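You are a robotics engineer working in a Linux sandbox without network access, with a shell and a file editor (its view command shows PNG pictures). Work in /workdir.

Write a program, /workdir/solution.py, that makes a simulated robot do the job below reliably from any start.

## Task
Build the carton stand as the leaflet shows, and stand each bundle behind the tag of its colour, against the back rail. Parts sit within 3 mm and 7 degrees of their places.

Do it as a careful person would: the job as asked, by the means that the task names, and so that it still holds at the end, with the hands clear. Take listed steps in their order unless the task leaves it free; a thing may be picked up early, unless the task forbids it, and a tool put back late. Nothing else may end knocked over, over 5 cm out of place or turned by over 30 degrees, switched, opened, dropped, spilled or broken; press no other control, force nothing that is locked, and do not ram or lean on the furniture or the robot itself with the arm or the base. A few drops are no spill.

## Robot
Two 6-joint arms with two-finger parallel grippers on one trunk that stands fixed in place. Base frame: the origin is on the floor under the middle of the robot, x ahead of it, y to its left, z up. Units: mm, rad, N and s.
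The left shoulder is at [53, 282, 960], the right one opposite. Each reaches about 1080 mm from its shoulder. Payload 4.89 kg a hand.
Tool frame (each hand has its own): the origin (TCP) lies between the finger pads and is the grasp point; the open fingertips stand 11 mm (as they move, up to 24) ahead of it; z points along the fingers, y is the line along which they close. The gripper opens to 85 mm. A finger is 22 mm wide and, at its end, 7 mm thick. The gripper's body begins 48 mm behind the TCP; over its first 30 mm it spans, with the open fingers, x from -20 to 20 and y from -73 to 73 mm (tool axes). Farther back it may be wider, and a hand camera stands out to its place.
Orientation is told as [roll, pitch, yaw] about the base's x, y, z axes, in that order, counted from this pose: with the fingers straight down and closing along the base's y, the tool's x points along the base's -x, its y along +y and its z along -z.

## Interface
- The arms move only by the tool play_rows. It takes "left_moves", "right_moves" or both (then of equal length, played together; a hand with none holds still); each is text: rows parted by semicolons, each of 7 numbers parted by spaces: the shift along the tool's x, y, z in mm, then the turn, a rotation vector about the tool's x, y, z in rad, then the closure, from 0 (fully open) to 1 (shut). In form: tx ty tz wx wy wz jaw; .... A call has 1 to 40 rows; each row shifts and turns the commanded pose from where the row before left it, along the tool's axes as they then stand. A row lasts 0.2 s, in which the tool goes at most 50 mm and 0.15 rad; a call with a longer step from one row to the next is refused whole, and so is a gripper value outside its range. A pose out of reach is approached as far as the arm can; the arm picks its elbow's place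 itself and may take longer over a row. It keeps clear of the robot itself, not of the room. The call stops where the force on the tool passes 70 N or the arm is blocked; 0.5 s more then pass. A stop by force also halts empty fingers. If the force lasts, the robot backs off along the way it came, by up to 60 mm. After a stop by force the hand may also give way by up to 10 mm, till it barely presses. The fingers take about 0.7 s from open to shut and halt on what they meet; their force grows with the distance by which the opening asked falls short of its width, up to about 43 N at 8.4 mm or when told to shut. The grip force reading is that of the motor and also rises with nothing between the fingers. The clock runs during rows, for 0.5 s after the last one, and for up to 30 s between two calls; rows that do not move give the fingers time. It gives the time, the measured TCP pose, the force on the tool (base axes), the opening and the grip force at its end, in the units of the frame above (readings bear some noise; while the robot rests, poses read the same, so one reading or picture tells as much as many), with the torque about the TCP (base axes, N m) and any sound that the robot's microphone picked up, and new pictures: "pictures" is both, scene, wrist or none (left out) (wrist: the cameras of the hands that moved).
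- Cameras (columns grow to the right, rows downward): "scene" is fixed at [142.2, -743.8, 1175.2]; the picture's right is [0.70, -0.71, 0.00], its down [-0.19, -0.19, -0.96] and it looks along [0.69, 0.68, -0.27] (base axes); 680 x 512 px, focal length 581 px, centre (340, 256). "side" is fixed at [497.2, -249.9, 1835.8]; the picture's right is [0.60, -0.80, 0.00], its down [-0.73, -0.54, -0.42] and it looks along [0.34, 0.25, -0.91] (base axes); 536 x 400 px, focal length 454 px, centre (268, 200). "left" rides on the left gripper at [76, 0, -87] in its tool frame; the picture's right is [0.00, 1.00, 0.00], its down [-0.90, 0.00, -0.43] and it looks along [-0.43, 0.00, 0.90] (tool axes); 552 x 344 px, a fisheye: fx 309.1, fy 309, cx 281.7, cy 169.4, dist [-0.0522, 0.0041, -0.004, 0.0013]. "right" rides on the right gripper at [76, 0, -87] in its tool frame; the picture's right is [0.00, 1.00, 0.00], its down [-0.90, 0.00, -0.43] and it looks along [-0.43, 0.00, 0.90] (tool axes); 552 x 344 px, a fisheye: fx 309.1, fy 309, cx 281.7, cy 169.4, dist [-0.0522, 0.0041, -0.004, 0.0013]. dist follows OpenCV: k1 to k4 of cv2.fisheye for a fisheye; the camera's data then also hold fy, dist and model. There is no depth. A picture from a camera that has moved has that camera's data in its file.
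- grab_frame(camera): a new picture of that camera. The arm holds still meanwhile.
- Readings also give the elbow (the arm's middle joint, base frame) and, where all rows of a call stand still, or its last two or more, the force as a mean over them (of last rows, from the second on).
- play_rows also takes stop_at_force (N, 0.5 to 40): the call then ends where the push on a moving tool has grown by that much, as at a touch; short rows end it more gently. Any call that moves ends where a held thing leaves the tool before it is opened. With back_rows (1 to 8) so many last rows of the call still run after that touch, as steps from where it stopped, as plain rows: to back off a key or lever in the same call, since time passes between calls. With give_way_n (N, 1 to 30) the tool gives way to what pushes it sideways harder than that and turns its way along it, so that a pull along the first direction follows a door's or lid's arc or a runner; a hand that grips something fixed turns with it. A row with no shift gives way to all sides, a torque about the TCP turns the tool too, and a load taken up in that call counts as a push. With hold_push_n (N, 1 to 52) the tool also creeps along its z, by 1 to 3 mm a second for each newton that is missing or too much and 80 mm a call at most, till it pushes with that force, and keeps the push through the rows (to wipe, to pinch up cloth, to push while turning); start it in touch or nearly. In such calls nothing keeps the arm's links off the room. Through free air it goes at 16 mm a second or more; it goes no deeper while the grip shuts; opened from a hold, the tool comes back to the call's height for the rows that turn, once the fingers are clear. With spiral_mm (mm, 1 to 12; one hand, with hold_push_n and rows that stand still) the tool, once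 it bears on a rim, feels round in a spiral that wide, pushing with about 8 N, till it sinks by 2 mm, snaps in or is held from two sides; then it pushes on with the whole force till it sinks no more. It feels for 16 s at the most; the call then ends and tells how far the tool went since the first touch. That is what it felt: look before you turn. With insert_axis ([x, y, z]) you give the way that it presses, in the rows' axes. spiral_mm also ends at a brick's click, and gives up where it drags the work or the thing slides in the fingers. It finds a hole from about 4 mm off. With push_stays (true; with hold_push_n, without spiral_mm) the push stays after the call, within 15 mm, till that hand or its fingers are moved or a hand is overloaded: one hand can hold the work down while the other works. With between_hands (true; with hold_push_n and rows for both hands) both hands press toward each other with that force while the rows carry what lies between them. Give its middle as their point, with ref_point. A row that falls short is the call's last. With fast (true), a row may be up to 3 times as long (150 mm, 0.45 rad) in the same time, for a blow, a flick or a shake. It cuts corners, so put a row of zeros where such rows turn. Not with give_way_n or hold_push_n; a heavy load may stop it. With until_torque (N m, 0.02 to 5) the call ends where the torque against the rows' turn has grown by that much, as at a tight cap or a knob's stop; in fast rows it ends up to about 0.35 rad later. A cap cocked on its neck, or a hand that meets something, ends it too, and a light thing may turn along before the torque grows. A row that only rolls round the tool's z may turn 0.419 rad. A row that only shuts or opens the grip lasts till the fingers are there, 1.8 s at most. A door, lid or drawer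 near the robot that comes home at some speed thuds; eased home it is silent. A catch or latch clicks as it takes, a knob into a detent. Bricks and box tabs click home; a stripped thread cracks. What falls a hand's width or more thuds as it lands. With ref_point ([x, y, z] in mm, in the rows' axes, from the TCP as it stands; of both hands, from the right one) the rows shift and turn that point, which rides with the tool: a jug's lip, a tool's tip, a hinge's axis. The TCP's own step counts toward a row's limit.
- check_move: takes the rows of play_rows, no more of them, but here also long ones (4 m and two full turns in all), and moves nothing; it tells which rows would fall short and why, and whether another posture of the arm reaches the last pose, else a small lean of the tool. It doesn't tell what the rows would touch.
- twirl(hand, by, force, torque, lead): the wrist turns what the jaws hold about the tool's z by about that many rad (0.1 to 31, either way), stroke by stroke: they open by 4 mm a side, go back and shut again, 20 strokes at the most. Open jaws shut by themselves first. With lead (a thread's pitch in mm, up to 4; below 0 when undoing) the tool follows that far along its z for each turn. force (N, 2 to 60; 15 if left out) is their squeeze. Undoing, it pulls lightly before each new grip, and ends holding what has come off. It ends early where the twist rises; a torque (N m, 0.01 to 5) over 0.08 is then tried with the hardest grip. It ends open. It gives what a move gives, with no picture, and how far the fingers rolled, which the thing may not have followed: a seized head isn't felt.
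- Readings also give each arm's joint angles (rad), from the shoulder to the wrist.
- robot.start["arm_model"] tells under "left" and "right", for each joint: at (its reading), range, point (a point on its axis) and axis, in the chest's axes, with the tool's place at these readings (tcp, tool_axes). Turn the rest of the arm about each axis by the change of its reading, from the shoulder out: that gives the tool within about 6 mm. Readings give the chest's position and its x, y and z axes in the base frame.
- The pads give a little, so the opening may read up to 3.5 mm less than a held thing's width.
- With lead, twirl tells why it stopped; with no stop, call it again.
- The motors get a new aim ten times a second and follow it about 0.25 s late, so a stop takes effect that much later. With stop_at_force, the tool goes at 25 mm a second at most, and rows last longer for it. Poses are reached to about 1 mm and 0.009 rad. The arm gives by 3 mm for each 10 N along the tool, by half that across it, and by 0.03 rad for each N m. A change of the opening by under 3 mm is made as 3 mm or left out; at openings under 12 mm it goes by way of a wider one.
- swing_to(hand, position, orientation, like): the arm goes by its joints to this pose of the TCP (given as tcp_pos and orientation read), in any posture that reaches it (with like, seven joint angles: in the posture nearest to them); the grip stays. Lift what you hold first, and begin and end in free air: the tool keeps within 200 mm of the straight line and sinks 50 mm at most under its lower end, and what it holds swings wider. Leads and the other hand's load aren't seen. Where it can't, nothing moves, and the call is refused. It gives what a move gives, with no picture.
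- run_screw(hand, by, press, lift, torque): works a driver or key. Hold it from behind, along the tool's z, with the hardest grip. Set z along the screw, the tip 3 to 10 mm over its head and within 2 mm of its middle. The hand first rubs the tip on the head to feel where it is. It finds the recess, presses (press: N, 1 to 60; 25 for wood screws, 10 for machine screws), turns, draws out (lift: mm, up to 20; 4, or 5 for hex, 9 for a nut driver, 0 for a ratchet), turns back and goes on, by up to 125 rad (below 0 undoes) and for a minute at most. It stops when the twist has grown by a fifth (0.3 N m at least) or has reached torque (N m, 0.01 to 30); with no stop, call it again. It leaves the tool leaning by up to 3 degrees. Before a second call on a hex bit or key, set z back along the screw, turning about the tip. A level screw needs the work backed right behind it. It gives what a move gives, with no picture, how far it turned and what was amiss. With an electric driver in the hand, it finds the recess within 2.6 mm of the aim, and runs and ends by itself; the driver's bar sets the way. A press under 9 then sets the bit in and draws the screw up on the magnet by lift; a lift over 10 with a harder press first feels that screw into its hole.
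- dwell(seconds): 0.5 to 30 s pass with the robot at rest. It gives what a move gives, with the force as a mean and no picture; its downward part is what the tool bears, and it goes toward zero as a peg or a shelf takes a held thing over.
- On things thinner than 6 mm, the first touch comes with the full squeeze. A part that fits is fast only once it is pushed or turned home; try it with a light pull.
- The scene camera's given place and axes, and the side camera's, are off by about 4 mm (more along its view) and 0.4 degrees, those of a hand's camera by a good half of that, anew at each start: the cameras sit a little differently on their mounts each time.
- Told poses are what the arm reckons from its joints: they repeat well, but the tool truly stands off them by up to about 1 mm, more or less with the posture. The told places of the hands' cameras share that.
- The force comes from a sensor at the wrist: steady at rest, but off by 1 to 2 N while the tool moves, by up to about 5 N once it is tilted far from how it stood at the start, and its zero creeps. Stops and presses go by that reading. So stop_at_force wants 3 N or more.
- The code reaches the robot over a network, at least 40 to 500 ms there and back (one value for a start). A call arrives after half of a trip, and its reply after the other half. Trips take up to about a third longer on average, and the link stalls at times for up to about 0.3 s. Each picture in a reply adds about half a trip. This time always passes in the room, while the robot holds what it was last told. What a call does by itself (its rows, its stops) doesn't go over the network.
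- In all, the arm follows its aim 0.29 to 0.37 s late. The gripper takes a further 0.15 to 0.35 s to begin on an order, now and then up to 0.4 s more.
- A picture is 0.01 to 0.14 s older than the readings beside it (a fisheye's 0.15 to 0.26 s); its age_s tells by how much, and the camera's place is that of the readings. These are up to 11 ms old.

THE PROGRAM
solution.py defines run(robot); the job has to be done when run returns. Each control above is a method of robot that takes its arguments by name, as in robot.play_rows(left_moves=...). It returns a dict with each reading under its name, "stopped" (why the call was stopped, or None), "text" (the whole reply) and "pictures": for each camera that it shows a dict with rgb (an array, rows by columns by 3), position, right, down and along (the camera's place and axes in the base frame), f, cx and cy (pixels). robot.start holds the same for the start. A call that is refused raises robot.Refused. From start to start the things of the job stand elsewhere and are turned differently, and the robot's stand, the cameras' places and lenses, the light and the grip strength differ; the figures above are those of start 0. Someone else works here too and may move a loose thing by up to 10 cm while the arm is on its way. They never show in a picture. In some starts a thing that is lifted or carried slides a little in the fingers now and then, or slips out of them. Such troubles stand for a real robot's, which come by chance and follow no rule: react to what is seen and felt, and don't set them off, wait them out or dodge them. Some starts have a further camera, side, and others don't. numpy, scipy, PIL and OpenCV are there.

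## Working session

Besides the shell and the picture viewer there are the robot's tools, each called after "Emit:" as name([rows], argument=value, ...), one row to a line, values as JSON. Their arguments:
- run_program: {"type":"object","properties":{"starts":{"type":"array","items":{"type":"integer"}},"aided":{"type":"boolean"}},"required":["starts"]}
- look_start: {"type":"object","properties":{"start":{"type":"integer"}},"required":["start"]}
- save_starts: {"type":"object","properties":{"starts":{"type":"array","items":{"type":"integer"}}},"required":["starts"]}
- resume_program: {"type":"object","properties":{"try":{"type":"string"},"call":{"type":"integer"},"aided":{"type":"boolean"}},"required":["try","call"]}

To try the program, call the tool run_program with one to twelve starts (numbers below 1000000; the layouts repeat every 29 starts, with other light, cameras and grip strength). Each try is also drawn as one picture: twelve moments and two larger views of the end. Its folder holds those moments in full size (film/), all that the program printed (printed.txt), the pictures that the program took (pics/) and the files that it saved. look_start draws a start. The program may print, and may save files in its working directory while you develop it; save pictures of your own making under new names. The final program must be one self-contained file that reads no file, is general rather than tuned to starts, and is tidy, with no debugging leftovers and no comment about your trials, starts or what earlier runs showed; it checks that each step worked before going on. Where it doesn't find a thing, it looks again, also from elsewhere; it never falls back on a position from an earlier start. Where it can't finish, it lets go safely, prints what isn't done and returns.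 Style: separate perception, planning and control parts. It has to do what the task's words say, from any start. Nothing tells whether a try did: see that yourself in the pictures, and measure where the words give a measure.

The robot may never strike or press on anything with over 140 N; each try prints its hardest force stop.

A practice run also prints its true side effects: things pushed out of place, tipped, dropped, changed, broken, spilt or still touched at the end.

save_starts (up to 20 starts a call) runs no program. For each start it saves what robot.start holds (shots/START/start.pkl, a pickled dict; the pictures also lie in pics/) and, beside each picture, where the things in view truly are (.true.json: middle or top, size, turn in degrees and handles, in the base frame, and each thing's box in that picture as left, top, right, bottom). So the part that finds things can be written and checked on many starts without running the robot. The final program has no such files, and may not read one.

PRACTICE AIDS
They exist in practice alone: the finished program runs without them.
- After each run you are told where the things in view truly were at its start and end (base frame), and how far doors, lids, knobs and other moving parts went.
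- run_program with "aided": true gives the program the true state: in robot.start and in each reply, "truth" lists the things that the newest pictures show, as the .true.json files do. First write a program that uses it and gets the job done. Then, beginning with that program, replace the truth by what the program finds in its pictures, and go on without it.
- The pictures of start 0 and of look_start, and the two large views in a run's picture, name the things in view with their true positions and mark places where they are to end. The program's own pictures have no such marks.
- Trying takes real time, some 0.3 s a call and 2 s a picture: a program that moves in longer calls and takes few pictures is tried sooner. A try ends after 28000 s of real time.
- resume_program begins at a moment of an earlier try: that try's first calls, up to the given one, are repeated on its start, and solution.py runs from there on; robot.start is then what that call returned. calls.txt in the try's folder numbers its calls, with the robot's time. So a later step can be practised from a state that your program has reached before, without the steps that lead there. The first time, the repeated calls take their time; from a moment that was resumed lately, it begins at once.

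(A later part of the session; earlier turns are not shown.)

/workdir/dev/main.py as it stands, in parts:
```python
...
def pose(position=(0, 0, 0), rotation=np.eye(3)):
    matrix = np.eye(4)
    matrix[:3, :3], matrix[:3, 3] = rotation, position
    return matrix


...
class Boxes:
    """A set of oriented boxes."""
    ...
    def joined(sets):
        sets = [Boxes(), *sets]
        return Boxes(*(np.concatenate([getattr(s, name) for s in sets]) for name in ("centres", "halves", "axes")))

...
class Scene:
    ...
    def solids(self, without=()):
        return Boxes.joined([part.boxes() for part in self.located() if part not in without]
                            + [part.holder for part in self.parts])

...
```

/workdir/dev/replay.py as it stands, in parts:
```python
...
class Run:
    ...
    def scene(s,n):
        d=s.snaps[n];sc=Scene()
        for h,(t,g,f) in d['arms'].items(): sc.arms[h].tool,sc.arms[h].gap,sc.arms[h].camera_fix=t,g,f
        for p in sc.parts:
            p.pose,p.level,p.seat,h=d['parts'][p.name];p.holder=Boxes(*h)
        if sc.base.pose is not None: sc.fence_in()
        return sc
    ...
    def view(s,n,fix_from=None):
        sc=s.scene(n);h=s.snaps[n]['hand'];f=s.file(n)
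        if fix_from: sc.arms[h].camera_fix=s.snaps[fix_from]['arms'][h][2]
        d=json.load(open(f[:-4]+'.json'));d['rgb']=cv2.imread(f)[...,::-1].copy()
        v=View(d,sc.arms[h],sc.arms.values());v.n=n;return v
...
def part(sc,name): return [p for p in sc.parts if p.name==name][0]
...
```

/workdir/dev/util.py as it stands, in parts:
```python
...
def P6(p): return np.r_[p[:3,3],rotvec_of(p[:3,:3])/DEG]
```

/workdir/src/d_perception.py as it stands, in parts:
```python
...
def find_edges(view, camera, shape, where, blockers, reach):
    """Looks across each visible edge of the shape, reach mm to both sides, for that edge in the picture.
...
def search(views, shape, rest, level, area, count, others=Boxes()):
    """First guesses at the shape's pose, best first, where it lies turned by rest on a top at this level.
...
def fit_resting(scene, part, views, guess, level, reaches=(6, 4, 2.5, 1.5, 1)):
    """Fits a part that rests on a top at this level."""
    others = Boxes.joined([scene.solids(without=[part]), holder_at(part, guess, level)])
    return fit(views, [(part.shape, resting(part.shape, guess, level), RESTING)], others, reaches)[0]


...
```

View /workdir/dev/a.png

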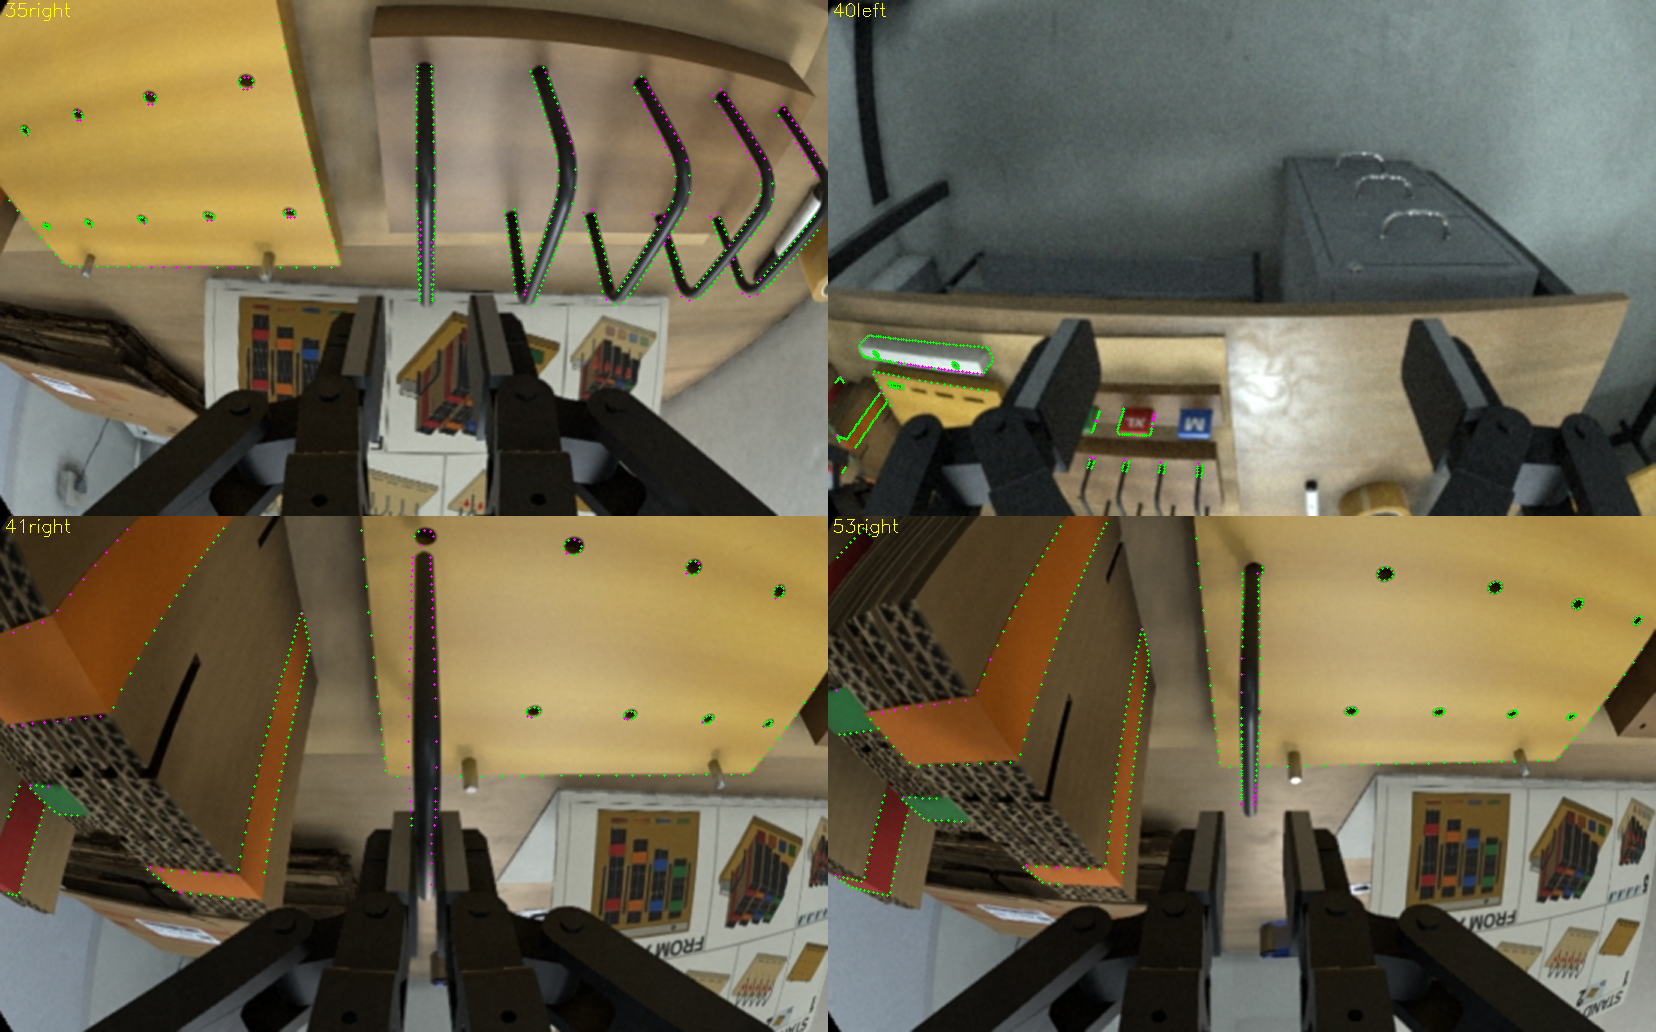

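```bash
cd /workdir; export OMP_NUM_THREADS=1; cat > dev/dbg2.py <<'EOF'
from replay import *
r=Run('008');print(sorted(r.snaps))
sc=r.scene(35)
ns=[4,6,8,10,13,15,17,19,21,23,25,27]
views=[r.view(n,35) for n in ns]
p=part(sc,'blue tag');bad=p.pose.copy();p.pose=None;p.holder=Boxes()
x,y,z=sc.base.pose[:3,3];level=sc.base.level+4
gs=search(views,p.shape,np.eye(3),level,(x-330,x+230,y-560,y+560),8,sc.solids())
for g in gs+[bad,pose((775,280,762))]:
    f=fit_resting(sc,p,views,g,level,(10,6,4,2.5,1.5,1));print(P6(g),P6(f.pose),f.support,f.count,f.spread)
# wire width
for n in (35,57,60,15,27):
    v=r.view(n,35 if n<30 else None)
    for h in sc.hoops[:2]:
        e=find_edges(v,v.pose,h.shape,h.pose,Boxes.joined([sc.solids(without=[h]),v.blind]),1.5)
        if e.found.sum()>10: print(n,h.name,e.found.sum(),'miss',np.median(e.miss[e.found]),np.mean(e.miss[e.found]),'scale',np.median(e.scale))
EOF
python dev/dbg2.py; python dev/replay.py 008 15 27 29 31
```

```text
[2, 4, 6, 8, 10, 13, 15, 17, 19, 21, 23, 25, 27, 29, 31, 35, 40, 41, 45, 46, 52, 53, 57, 60]
[776.64 272.14 763.16   0.     0.     0.  ] [776.4  276.59 763.26  -0.01  -0.02   2.04] 1.0 117.0 [0.49 1.82 0.86 0.01 0.01 0.01]
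[776.64 256.14 763.16   0.     0.     0.  ] [777.29 266.29 763.77  -0.01  -0.11   2.23] 0.8715596330275229 109.0 [0.62 3.34 0.92 0.01 0.01 0.01]
[774.64 286.14 763.16   0.     0.     0.  ] [776.2  279.76 762.78   0.01   0.01   2.  ] 1.0 121.0 [0.48 2.18 0.86 0.01 0.01 0.01]
[1098.64    6.14  763.16    0.      0.     96.  ] [1098.4     7.89  763.17    0.09    0.     87.36] 0.3712121212121212 396.0 [1.   0.53 0.66 0.01 0.01 0.02]
[1112.64    8.14  763.16    0.      0.     96.  ] [1108.52    9.38  763.29   -0.02   -0.02   89.17] 0.4217171717171717 396.0 [1.3  0.53 0.71 0.01 0.01 0.01]
[774.64 242.14 763.16   0.     0.   156.  ] [773.74 244.41 763.33  -0.06  -0.02 164.11] 0.2484076433121019 157.0 [0.8  2.74 0.93 0.01 0.01 0.05]
[1106.64   -5.86  763.16    0.      0.      0.  ] [1112.63   -0.31  760.87    0.04    0.05   -5.68] 0.41005291005291006 378.0 [1.05 0.48 0.62 0.01 0.01 0.05]
[1104.64   20.14  763.16    0.      0.     12.  ] [1109.79   20.52  762.09    0.14    0.05   10.92] 0.3524804177545692 383.0 [1.22 0.52 0.65 0.01 0.01 0.07]
[ 993.82 -459.12  763.16    0.     -0.     77.03] [ 993.82 -459.12  763.16    0.     -0.     77.03] 0.0 0.0 [5.   5.   1.   0.01 0.01 0.1 ]
[775. 280. 762.   0.   0.   0.] [776.29 277.67 762.91   0.    -0.     2.  ] 1.0 119.0 [0.48 1.81 0.86 0.01 0.01 0.01]
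35 hoop 1 85 miss 0.30998284795576714 0.39275593013350013 scale 1.7781582023385318
35 hoop 2 87 miss 0.5092526424814223 0.12963796866708063 scale 1.4986638806553225
27 hoop 1 90 miss -0.09895839537600999 -0.06561036065838602 scale 0.9983438221001986
27 hoop 2 82 miss 0.20007755446173575 0.17765168012851268 scale 1.0923658274361667
```

View /workdir/dev/a.png

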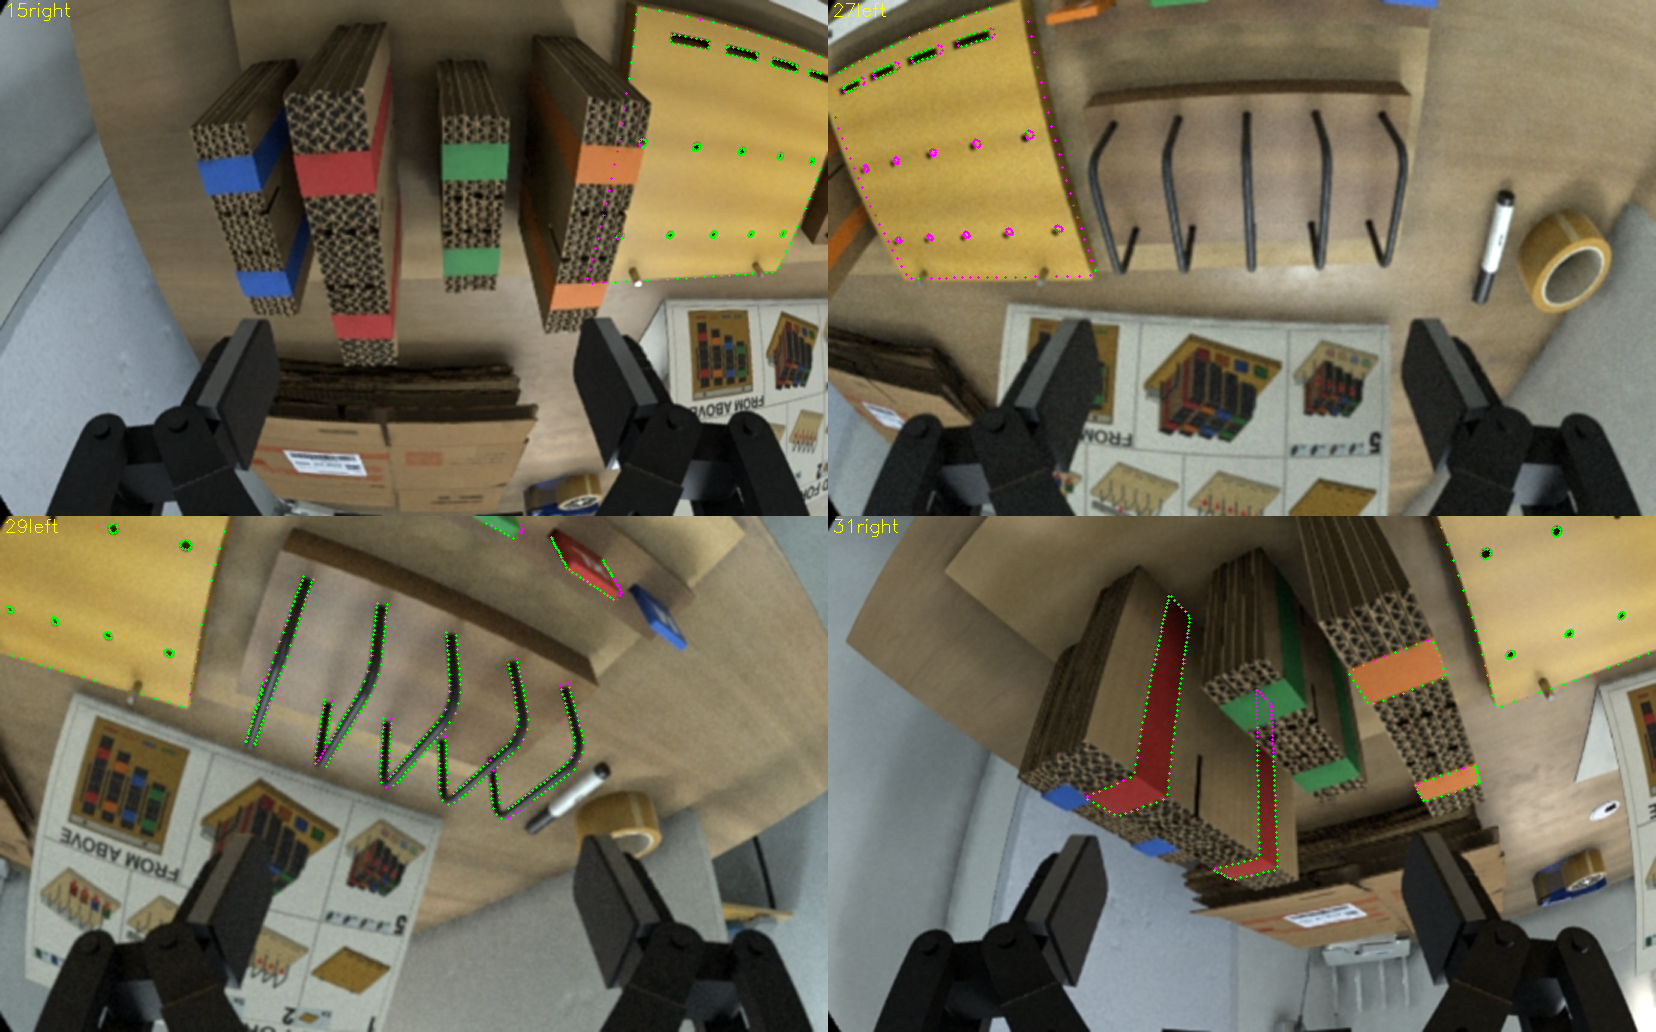

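```bash
cd /workdir; export OMP_NUM_THREADS=1; python dev/truths.py 2>/dev/null | head -50 | cut -c1-220; cat dev/truths.py | head -30
```

```text
== start 0 ['scene', 'right', 'left', 'side'] base [898.0, -81.0, 778.0] -88.0 [250.0, 250.0, 40.0] L [641.8, 257.3, 1095.0] R [571.8, -226.6, 1084.1] scene [ 142.2 -743.8 1175.2]
    blue-bbun(-10,-374,0) red-babun(-10,-308,0) green-bun(-9,-242,0) orangebun(-10,-176,0) tag hohol(-110,269,0) wire hhoo(20,179,0) wire hhoo(20,224,0) wire hhoo(20,269,0) wire hhoo(20,314,0) wire hhoo(20,360,0) back rr
== start 1 ['scene', 'right', 'left', 'side'] base [835.0, -120.0, 778.0] -90.0 [250.0, 250.0, 40.0] L [618.1, 301.3, 1097.0] R [616.4, -238.9, 1041.4] scene [  95.1  471.5 1220.5]
    stand boa(-30,0,0) blue-bbun(-10,-373,0) red-babun(-10,-307,0) green-bun(-10,-241,0) orangebun(-10,-175,0) wire hhoo(20,180,0) wire hhoo(20,225,0) wire hhoo(20,270,0) wire hhoo(20,315,0) wire hhoo(20,360,0) back rrai
== start 2 ['scene', 'right', 'left', 'side'] base [849.0, -88.0, 778.0] -90.0 [250.0, 250.0, 40.0] L [636.0, 215.7, 1020.7] R [604.7, -323.7, 1092.3] scene [ 379.   640.5 1159.1]
    blue-bbun(-11,-373,0) red-babun(-11,-307,0) green-bun(-25,-255,183) orangebun(-11,-175,0) tag hohol(-110,269,0) wire hhoo(20,180,0) wire hhoo(20,225,0) wire hhoo(20,270,0) wire hhoo(20,315,0) wire hhoo(20,360,0) back
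== start 3 ['scene', 'right', 'left', 'side'] base [801.0, -32.0, 778.0] -89.0 [250.0, 250.0, 40.0] L [659.5, 348.9, 1089.3] R [532.5, -175.0, 1071.9] scene [ 161.1  594.1 1302.7]
    blue-bbun(-14,-373,0) red-babun(-13,-307,0) green-bun(-12,-241,0) orangebun(-12,-175,0) tag hohol(-108,270,0) wire hhoo(21,181,0) wire hhoo(21,226,0) wire hhoo(22,271,0) wire hhoo(22,316,0) wire hhoo(22,361,0) back r
== start 4 ['scene', 'right', 'left', 'side'] base [893.0, -82.0, 778.0] -89.0 [250.0, 250.0, 40.0] L [534.5, 170.2, 1074.7] R [518.9, -210.8, 1088.7] scene [ 352.   684.9 1225.6]
    blue-bbun(-9,-373,0) red-babun(-8,-307,0) green-bun(-9,-241,0) orangebun(-9,-175,0) tag hohol(-110,269,0) wire hhoo(19,181,0) wire hhoo(19,226,0) wire hhoo(19,271,0) wire hhoo(19,316,0) wire hhoo(19,361,0) back rrai(
== start 5 ['scene', 'right', 'left', 'side'] base [835.0, -70.0, 778.0] -90.0 [250.0, 250.0, 40.0] L [585.7, 292.7, 1048.6] R [563.9, -194.3, 1049.5] scene [ 295.9  701.6 1116.5]
    blue-bbun(-10,-373,0) red-babun(-10,-307,0) green-bun(-10,-241,0) orangebun(-10,-175,0) tag hohol(-110,269,0) wire hhoo(20,180,0) wire hhoo(20,225,0) wire hhoo(20,270,0) wire hhoo(20,315,0) wire hhoo(20,360,0) back r
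== start 6 ['scene', 'right', 'left', 'side'] base [785.0, -70.0, 778.0] -90.0 [250.0, 250.0, 40.0] L [506.4, 240.7, 1075.7] R [543.1, -288.7, 1100.1] scene [  68.  -736.6 1082. ]
    blue-bbun(-10,-373,0) red-babun(-10,-307,0) green-bun(-10,-241,0) orangebun(-10,-175,0) tag hohol(-110,269,0) wire hhoo(20,180,0) wire hhoo(20,225,0) wire hhoo(20,270,0) wire hhoo(20,315,0) wire hhoo(20,360,0) back r
== start 7 ['scene', 'right', 'left', 'side'] base [804.0, 26.0, 778.0] -88.0 [250.0, 250.0, 40.0] L [625.3, 418.5, 1106.7] R [583.3, -132.4, 1086.8] scene [ 109.   653.6 1282.2]
    blue-bbun(-11,-373,0) red-babun(-11,-307,0) green-bun(-10,-242,0) orangebun(-10,-176,0) tag hohol(-110,269,0) wire hhoo(20,179,0) wire hhoo(20,224,0) wire hhoo(20,269,0) wire hhoo(21,314,0) wire hhoo(21,360,0) back r
== start 8 ['scene', 'right', 'left', 'side'] base [894.0, -127.0, 778.0] -90.0 [250.0, 250.0, 40.0] L [522.8, 202.2, 1001.8] R [596.9, -338.3, 1100.3] scene [ 309.1  930.6 1445. ]
    blue-bbun(-8,-373,0) red-babun(-9,-307,0) green-bun(-9,-241,0) orangebun(-9,-175,0) tag hohol(-111,269,0) wire hhoo(20,180,0) wire hhoo(19,225,0) wire hhoo(19,270,0) wire hhoo(19,315,0) wire hhoo(19,360,0) back rrai(
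== start 9 ['scene', 'right', 'left', 'side'] base [811.0, -70.0, 778.0] -3.0 [250.0, 250.0, 40.0] L [563.0, 239.0, 1058.2] R [532.2, -176.1, 1032.2] scene [  84.1 1014.7 1217.9]
    blue-bbun(-374,16,-87) red-babun(-308,20,-87) green-bun(-243,23,-87) orangebun(-177,27,-87) tag hohol(262,150,-87) wire hhoo(179,15,-87) wire hhoo(224,18,-87) wire hhoo(269,20,-87) wire hhoo(314,22,-87) wire hhoo(359
== start 10 ['scene', 'right', 'left', 'side'] base [835.0, -20.0, 778.0] -90.0 [250.0, 250.0, 40.0] L [664.0, 347.1, 1010.8] R [649.0, -285.0, 1109.2] scene [ 221.1 -698.3 1192.7]
    blue-bbun(-10,-373,0) red-babun(-10,-307,0) green-bun(-10,-241,0) orangebun(-10,-175,0) tag hohol(-110,269,0) wire hhoo(20,180,0) wire hhoo(20,225,0) wire hhoo(20,270,0) wire hhoo(20,315,0) wire hhoo(20,360,0) back r
== start 11 ['scene', 'right', 'left', 'side'] base [885.0, -120.0, 778.0] -90.0 [250.0, 250.0, 40.0] L [531.0, 179.4, 1094.6] R [613.5, -327.3, 1046.2] scene [ 150.9 -778.3 1074.6]
    blue-bbun(-10,-373,0) red-babun(-10,-307,0) green-bun(-10,-241,0) orangebun(-10,-175,0) tag hohol(-110,269,0) wire hhoo(20,180,0) wire hhoo(20,225,0) wire hhoo(20,270,0) wire hhoo(20,315,0) wire hhoo(20,360,0) back r
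== start 12 ['scene', 'right', 'left', 'side'] base [853.0, -138.0, 778.0] -88.0 [250.0, 250.0, 40.0] L [605.2, 217.7, 1052.6] R [370.7, -640.6, 1018.7] scene [ 227.3  666.  1151.5]
    blue-bbun(-11,-373,0) red-babun(-11,-307,0) green-bun(-10,-241,0) orangebun(-10,-175,0) tag hohol(-110,269,0) wire hhoo(20,180,0) wire hhoo(20,225,0) wire hhoo(20,270,0) wire hhoo(20,315,0) wire hhoo(20,361,0) back r
== start 13 ['scene', 'right', 'left', 'side'] base [870.0, 17.0, 778.0] 1.0 [250.0, 250.0, 40.0] L [664.2, 443.2, 1084.5] R [573.7, -208.9, 1098.9] scene [  48.8 -541.1 1149.6]
    blue-bbun(-359,51,-91) red-babun(-293,50,-91) green-bun(-227,49,-91) orangebun(-161,48,-91) tag hohol(284,140,-91) wire hhoo(193,12,-91) wire hhoo(238,11,-91) wire hhoo(283,10,-91) wire hhoo(328,9,-91) wire hhoo(373,
== start 14 ['scene', 'right', 'left', 'side'] base [840.0, -27.0, 778.0] -90.0 [250.0, 250.0, 40.0] L [607.1, 365.3, 1068.8] R [540.9, -147.0, 1080.6] scene [-218.   709.7 1183.6]
    blue-bbun(-17,-372,-1) red-babun(-8,-307,0) green-bun(-9,-241,0) orangebun(-9,-175,0) tag hohol(-111,268,0) wire hhoo(20,180,0) wire hhoo(19,225,0) wire hhoo(19,270,0) wire hhoo(19,315,0) wire hhoo(19,360,0) back rra
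== start 15 ['scene', 'right', 'left', 'side'] base [847.0, -27.0, 778.0] -90.0 [250.0, 250.0, 40.0] L [629.6, 303.9, 1002.8] R [535.5, -164.6, 1083.2] scene [  97.5 -645.9 1150.7]
    blue-bbun(-11,-373,0) red-babun(-11,-307,0) green-bun(-11,-241,0) orangebun(-10,-175,0) tag hohol(-110,269,0) wire hhoo(20,180,0) wire hhoo(20,225,0) wire hhoo(20,270,0) wire hhoo(20,315,0) wire hhoo(21,360,0) back r
== start 16 ['scene', 'right', 'left', 'side'] base [850.0, -180.0, 778.0] -89.0 [250.0, 250.0, 40.0] L [687.0, 214.1, 1030.1] R [596.7, -323.0, 1006.6] scene [ 273.7  954.7 1233.1]
    blue-bbun(-11,-373,0) red-babun(-10,-307,0) green-bun(-10,-241,0) orangebun(-10,-175,0) tag hohol(-110,269,0) wire hhoo(20,180,0) wire hhoo(20,225,0) wire hhoo(20,270,0) wire hhoo(20,315,0) wire hhoo(20,360,0) back r
== start 17 ['scene', 'right', 'left', 'side'] base [885.0, -20.0, 778.0] -90.0 [250.0, 250.0, 40.0] L [586.6, 313.4, 1055.3] R [523.4, -199.6, 1086.0] scene [ 176.5  567.8 1156.9]
    blue-bbun(-10,-373,0) red-babun(-10,-307,0) green-bun(-10,-241,0) orangebun(-10,-175,0) tag hohol(-110,269,0) wire hhoo(20,180,0) wire hhoo(20,225,0) wire hhoo(20,270,0) wire hhoo(20,315,0) wire hhoo(20,360,0) back r
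== start 18 ['scene', 'right', 'left', 'side'] base [842.0, -181.0, 778.0] -91.0 [250.0, 250.0, 40.0] L [549.5, 112.4, 1036.1] R [638.7, -453.6, 1075.4] scene [  48.  -718.4 1219.6]
    blue-bbun(-10,-373,0) red-babun(-11,-307,0) green-bun(-11,-241,0) orangebun(-10,-175,0) tag hohol(-110,269,0) wire hhoo(20,179,0) wire hhoo(20,224,0) wire hhoo(20,269,0) wire hhoo(20,314,0) wire hhoo(20,359,0) back r
== start 19 ['scene', 'right', 'left', 'side'] base [835.0, -20.0, 778.0] -90.0 [250.0, 250.0, 40.0] L [519.7, 211.2, 1036.0] R [564.9, -230.6, 1107.6] scene [ 159.7  659.6 1250.9]
    blue-bbun(-17,-392,22) red-babun(-10,-307,0) green-bun(-10,-241,0) orangebun(-10,-175,0) tag hohol(-110,269,0) wire hhoo(20,180,0) wire hhoo(20,225,0) wire hhoo(20,270,0) wire hhoo(20,315,0) wire hhoo(20,360,0) back 
== start 20 ['scene', 'right', 'left', 'side'] base [785.0, -180.0, 778.0] -90.0 [250.0, 250.0, 40.0] L [543.9, 137.1, 1091.1] R [597.3, -387.5, 1070.7] scene [ 211.4  533.3 1195. ]
    blue-bbun(-7,-373,0) red-babun(-8,-307,0) green-bun(-8,-241,0) orangebun(-9,-175,0) tag hohol(-112,268,0) wire hhoo(19,180,0) wire hhoo(18,225,0) wire hhoo(18,270,0) wire hhoo(18,315,0) wire hhoo(17,360,0) back rrai(
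== start 21 ['scene', 'right', 'left', 'side'] base [801.0, -80.0, 778.0] -89.0 [250.0, 250.0, 40.0] L [612.9, 294.9, 1019.0] R [698.5, -248.6, 1012.5] scene [-203.2 1227.5 1392.6]
    blue-bbun(-11,-373,0) red-babun(-10,-307,0) green-bun(-10,-241,0) orangebun(-10,-175,0) tag hohol(-109,269,0) wire hhoo(20,180,0) wire hhoo(21,225,0) wire hhoo(21,270,0) wire hhoo(20,315,0) wire hhoo(21,360,0) back r
== start 22 ['scene', 'right', 'left', 'side'] base [901.0, -136.0, 778.0] -89.0 [250.0, 250.0, 40.0] L [523.6, 200.1, 1087.4] R [566.5, -277.2, 1006.1] scene [ 469.2  640.8 1287.4]
    stand boa(-30,-0,0) blue-bbun(-9,-373,0) red-babun(-9,-307,0) green-bun(-9,-241,0) orangebun(-10,-175,0) wire hhoo(19,180,0) wire hhoo(19,225,0) wire hhoo(19,270,0) wire hhoo(18,315,0) wire hhoo(18,360,0) back rrai(-
== start 23 ['scene', 'right', 'left', 'side'] base [885.0, -20.0, 778.0] -90.0 [250.0, 250.0, 40.0] L [619.1, 284.9, 1047.7] R [579.1, -139.8, 1002.7] scene [-191.3 1293.2 1302.8]
    blue-bbun(-14,-390,208) red-babun(-10,-307,0) green-bun(-10,-241,0) orangebun(-10,-175,0) tag hohol(-110,269,0) wire hhoo(20,180,0) wire hhoo(20,225,0) wire hhoo(20,270,0) wire hhoo(20,315,0) wire hhoo(20,360,0) back
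== start 24 ['scene', 'right', 'left', 'side'] base [857.0, 28.0, 778.0] -88.0 [250.0, 250.0, 40.0] L [497.3, 257.6, 1106.0] R [549.3, -111.5, 1023.7] scene [  81.1 -593.9 1101.6]
    stand boa(-30,0,0) blue-bbun(-9,-373,0) red-babun(-9,-307,0) green-bun(-9,-241,0) orangebun(-9,-175,0) wire hhoo(19,180,0) wire hhoo(19,225,0) wire hhoo(19,270,0) wire hhoo(19,316,0) wire hhoo(19,360,0) back rrai(-16
import json,glob,pickle,numpy as np
def truth(s):
    T={}
    for f in sorted(glob.glob(f'/workdir/shots/{s}/pics/*.true.json')):
        for t in json.load(open(f))['things']:
            T[(t['name'],tuple(t['centre']))]=t
    return list(T.values())
if __name__=='__main__':
  for s in range(29):
    try: d=pickle.load(open(f'/workdir/shots/{s}/start.pkl','rb'))
    except: continue
    T=truth(s)
    b=[t for t in T if t['name']=='stand base'][0]
    print('== start',s,list(d['pictures']),'base',b['centre'],b['yaw'],b['size'],'L',d['left_tcp_pos'],'R',d['right_tcp_pos'], 'scene',d['pictures']['scene']['position'])
    a=np.radians(b['yaw']+90);R=np.array([[np.cos(a),np.sin(a)],[-np.sin(a),np.cos(a)]])
    o=[]
    for t in sorted(T,key=lambda t:(t['name'].split()[-1],t['centre'][1])):
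        if t is b: continue
        p=R@(np.array(t['centre'][:2])-b['centre'][:2])
        o.append(f"{t['name'][:6]}{t['name'].split()[-1][:3]}({p[0]:.0f},{p[1]:.0f},{t['yaw']-b['yaw']:.0f})")
    print('   ',' '.join(o))
```

```bash
cd /workdir; grep -rh "stopped in\|left the tool" runs/*/printed.txt | cut -c1-400 | sed 's/.*stopped in/stopped in/' | sort | uniq -c | sort -rn | head -8; ls runs/008*/ ; grep -n "spiral\|sank" runs/008*/calls.txt | cut -c1-600 | head
```

```text
      1 stopped in row 9 (right hand): the force on the tool changed by as much as was asked; the commanded pose now lies on the row's line, as far along as the tool got
      1 stopped in row 8 (right hand): the force on the tool changed by as much as was asked; the commanded pose now lies on the row's line, as far along as the tool got
      1 stopped in row 7 (right hand): the force on the tool changed by as much as was asked; the commanded pose now lies on the row's lin 
      1 stopped in row 6 (right hand): the arm was blocked (forearm on something outside); the commanded pose is now the measured one
      1 stopped in row 5 (right hand): the force on the tool changed by as much as was asked; the commanded pose now lies on the row's lin 
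      1 stopped in row 3 (right hand): the held thing left the tool; the commanded pose is now the measured one
      1 stopped in row 3 (right hand): it sank and bears again, or is held from two sides; the commanded pose is now the measured one ['the right tool went sinc
      1 stopped in row 3 (left hand): the force on the tool changed by as much as was asked; the commanded pose now lies on the row's line, as far along as the tool got
calls.txt
film
film.png
pics
printed.txt
snaps.pkl
solution.py
```

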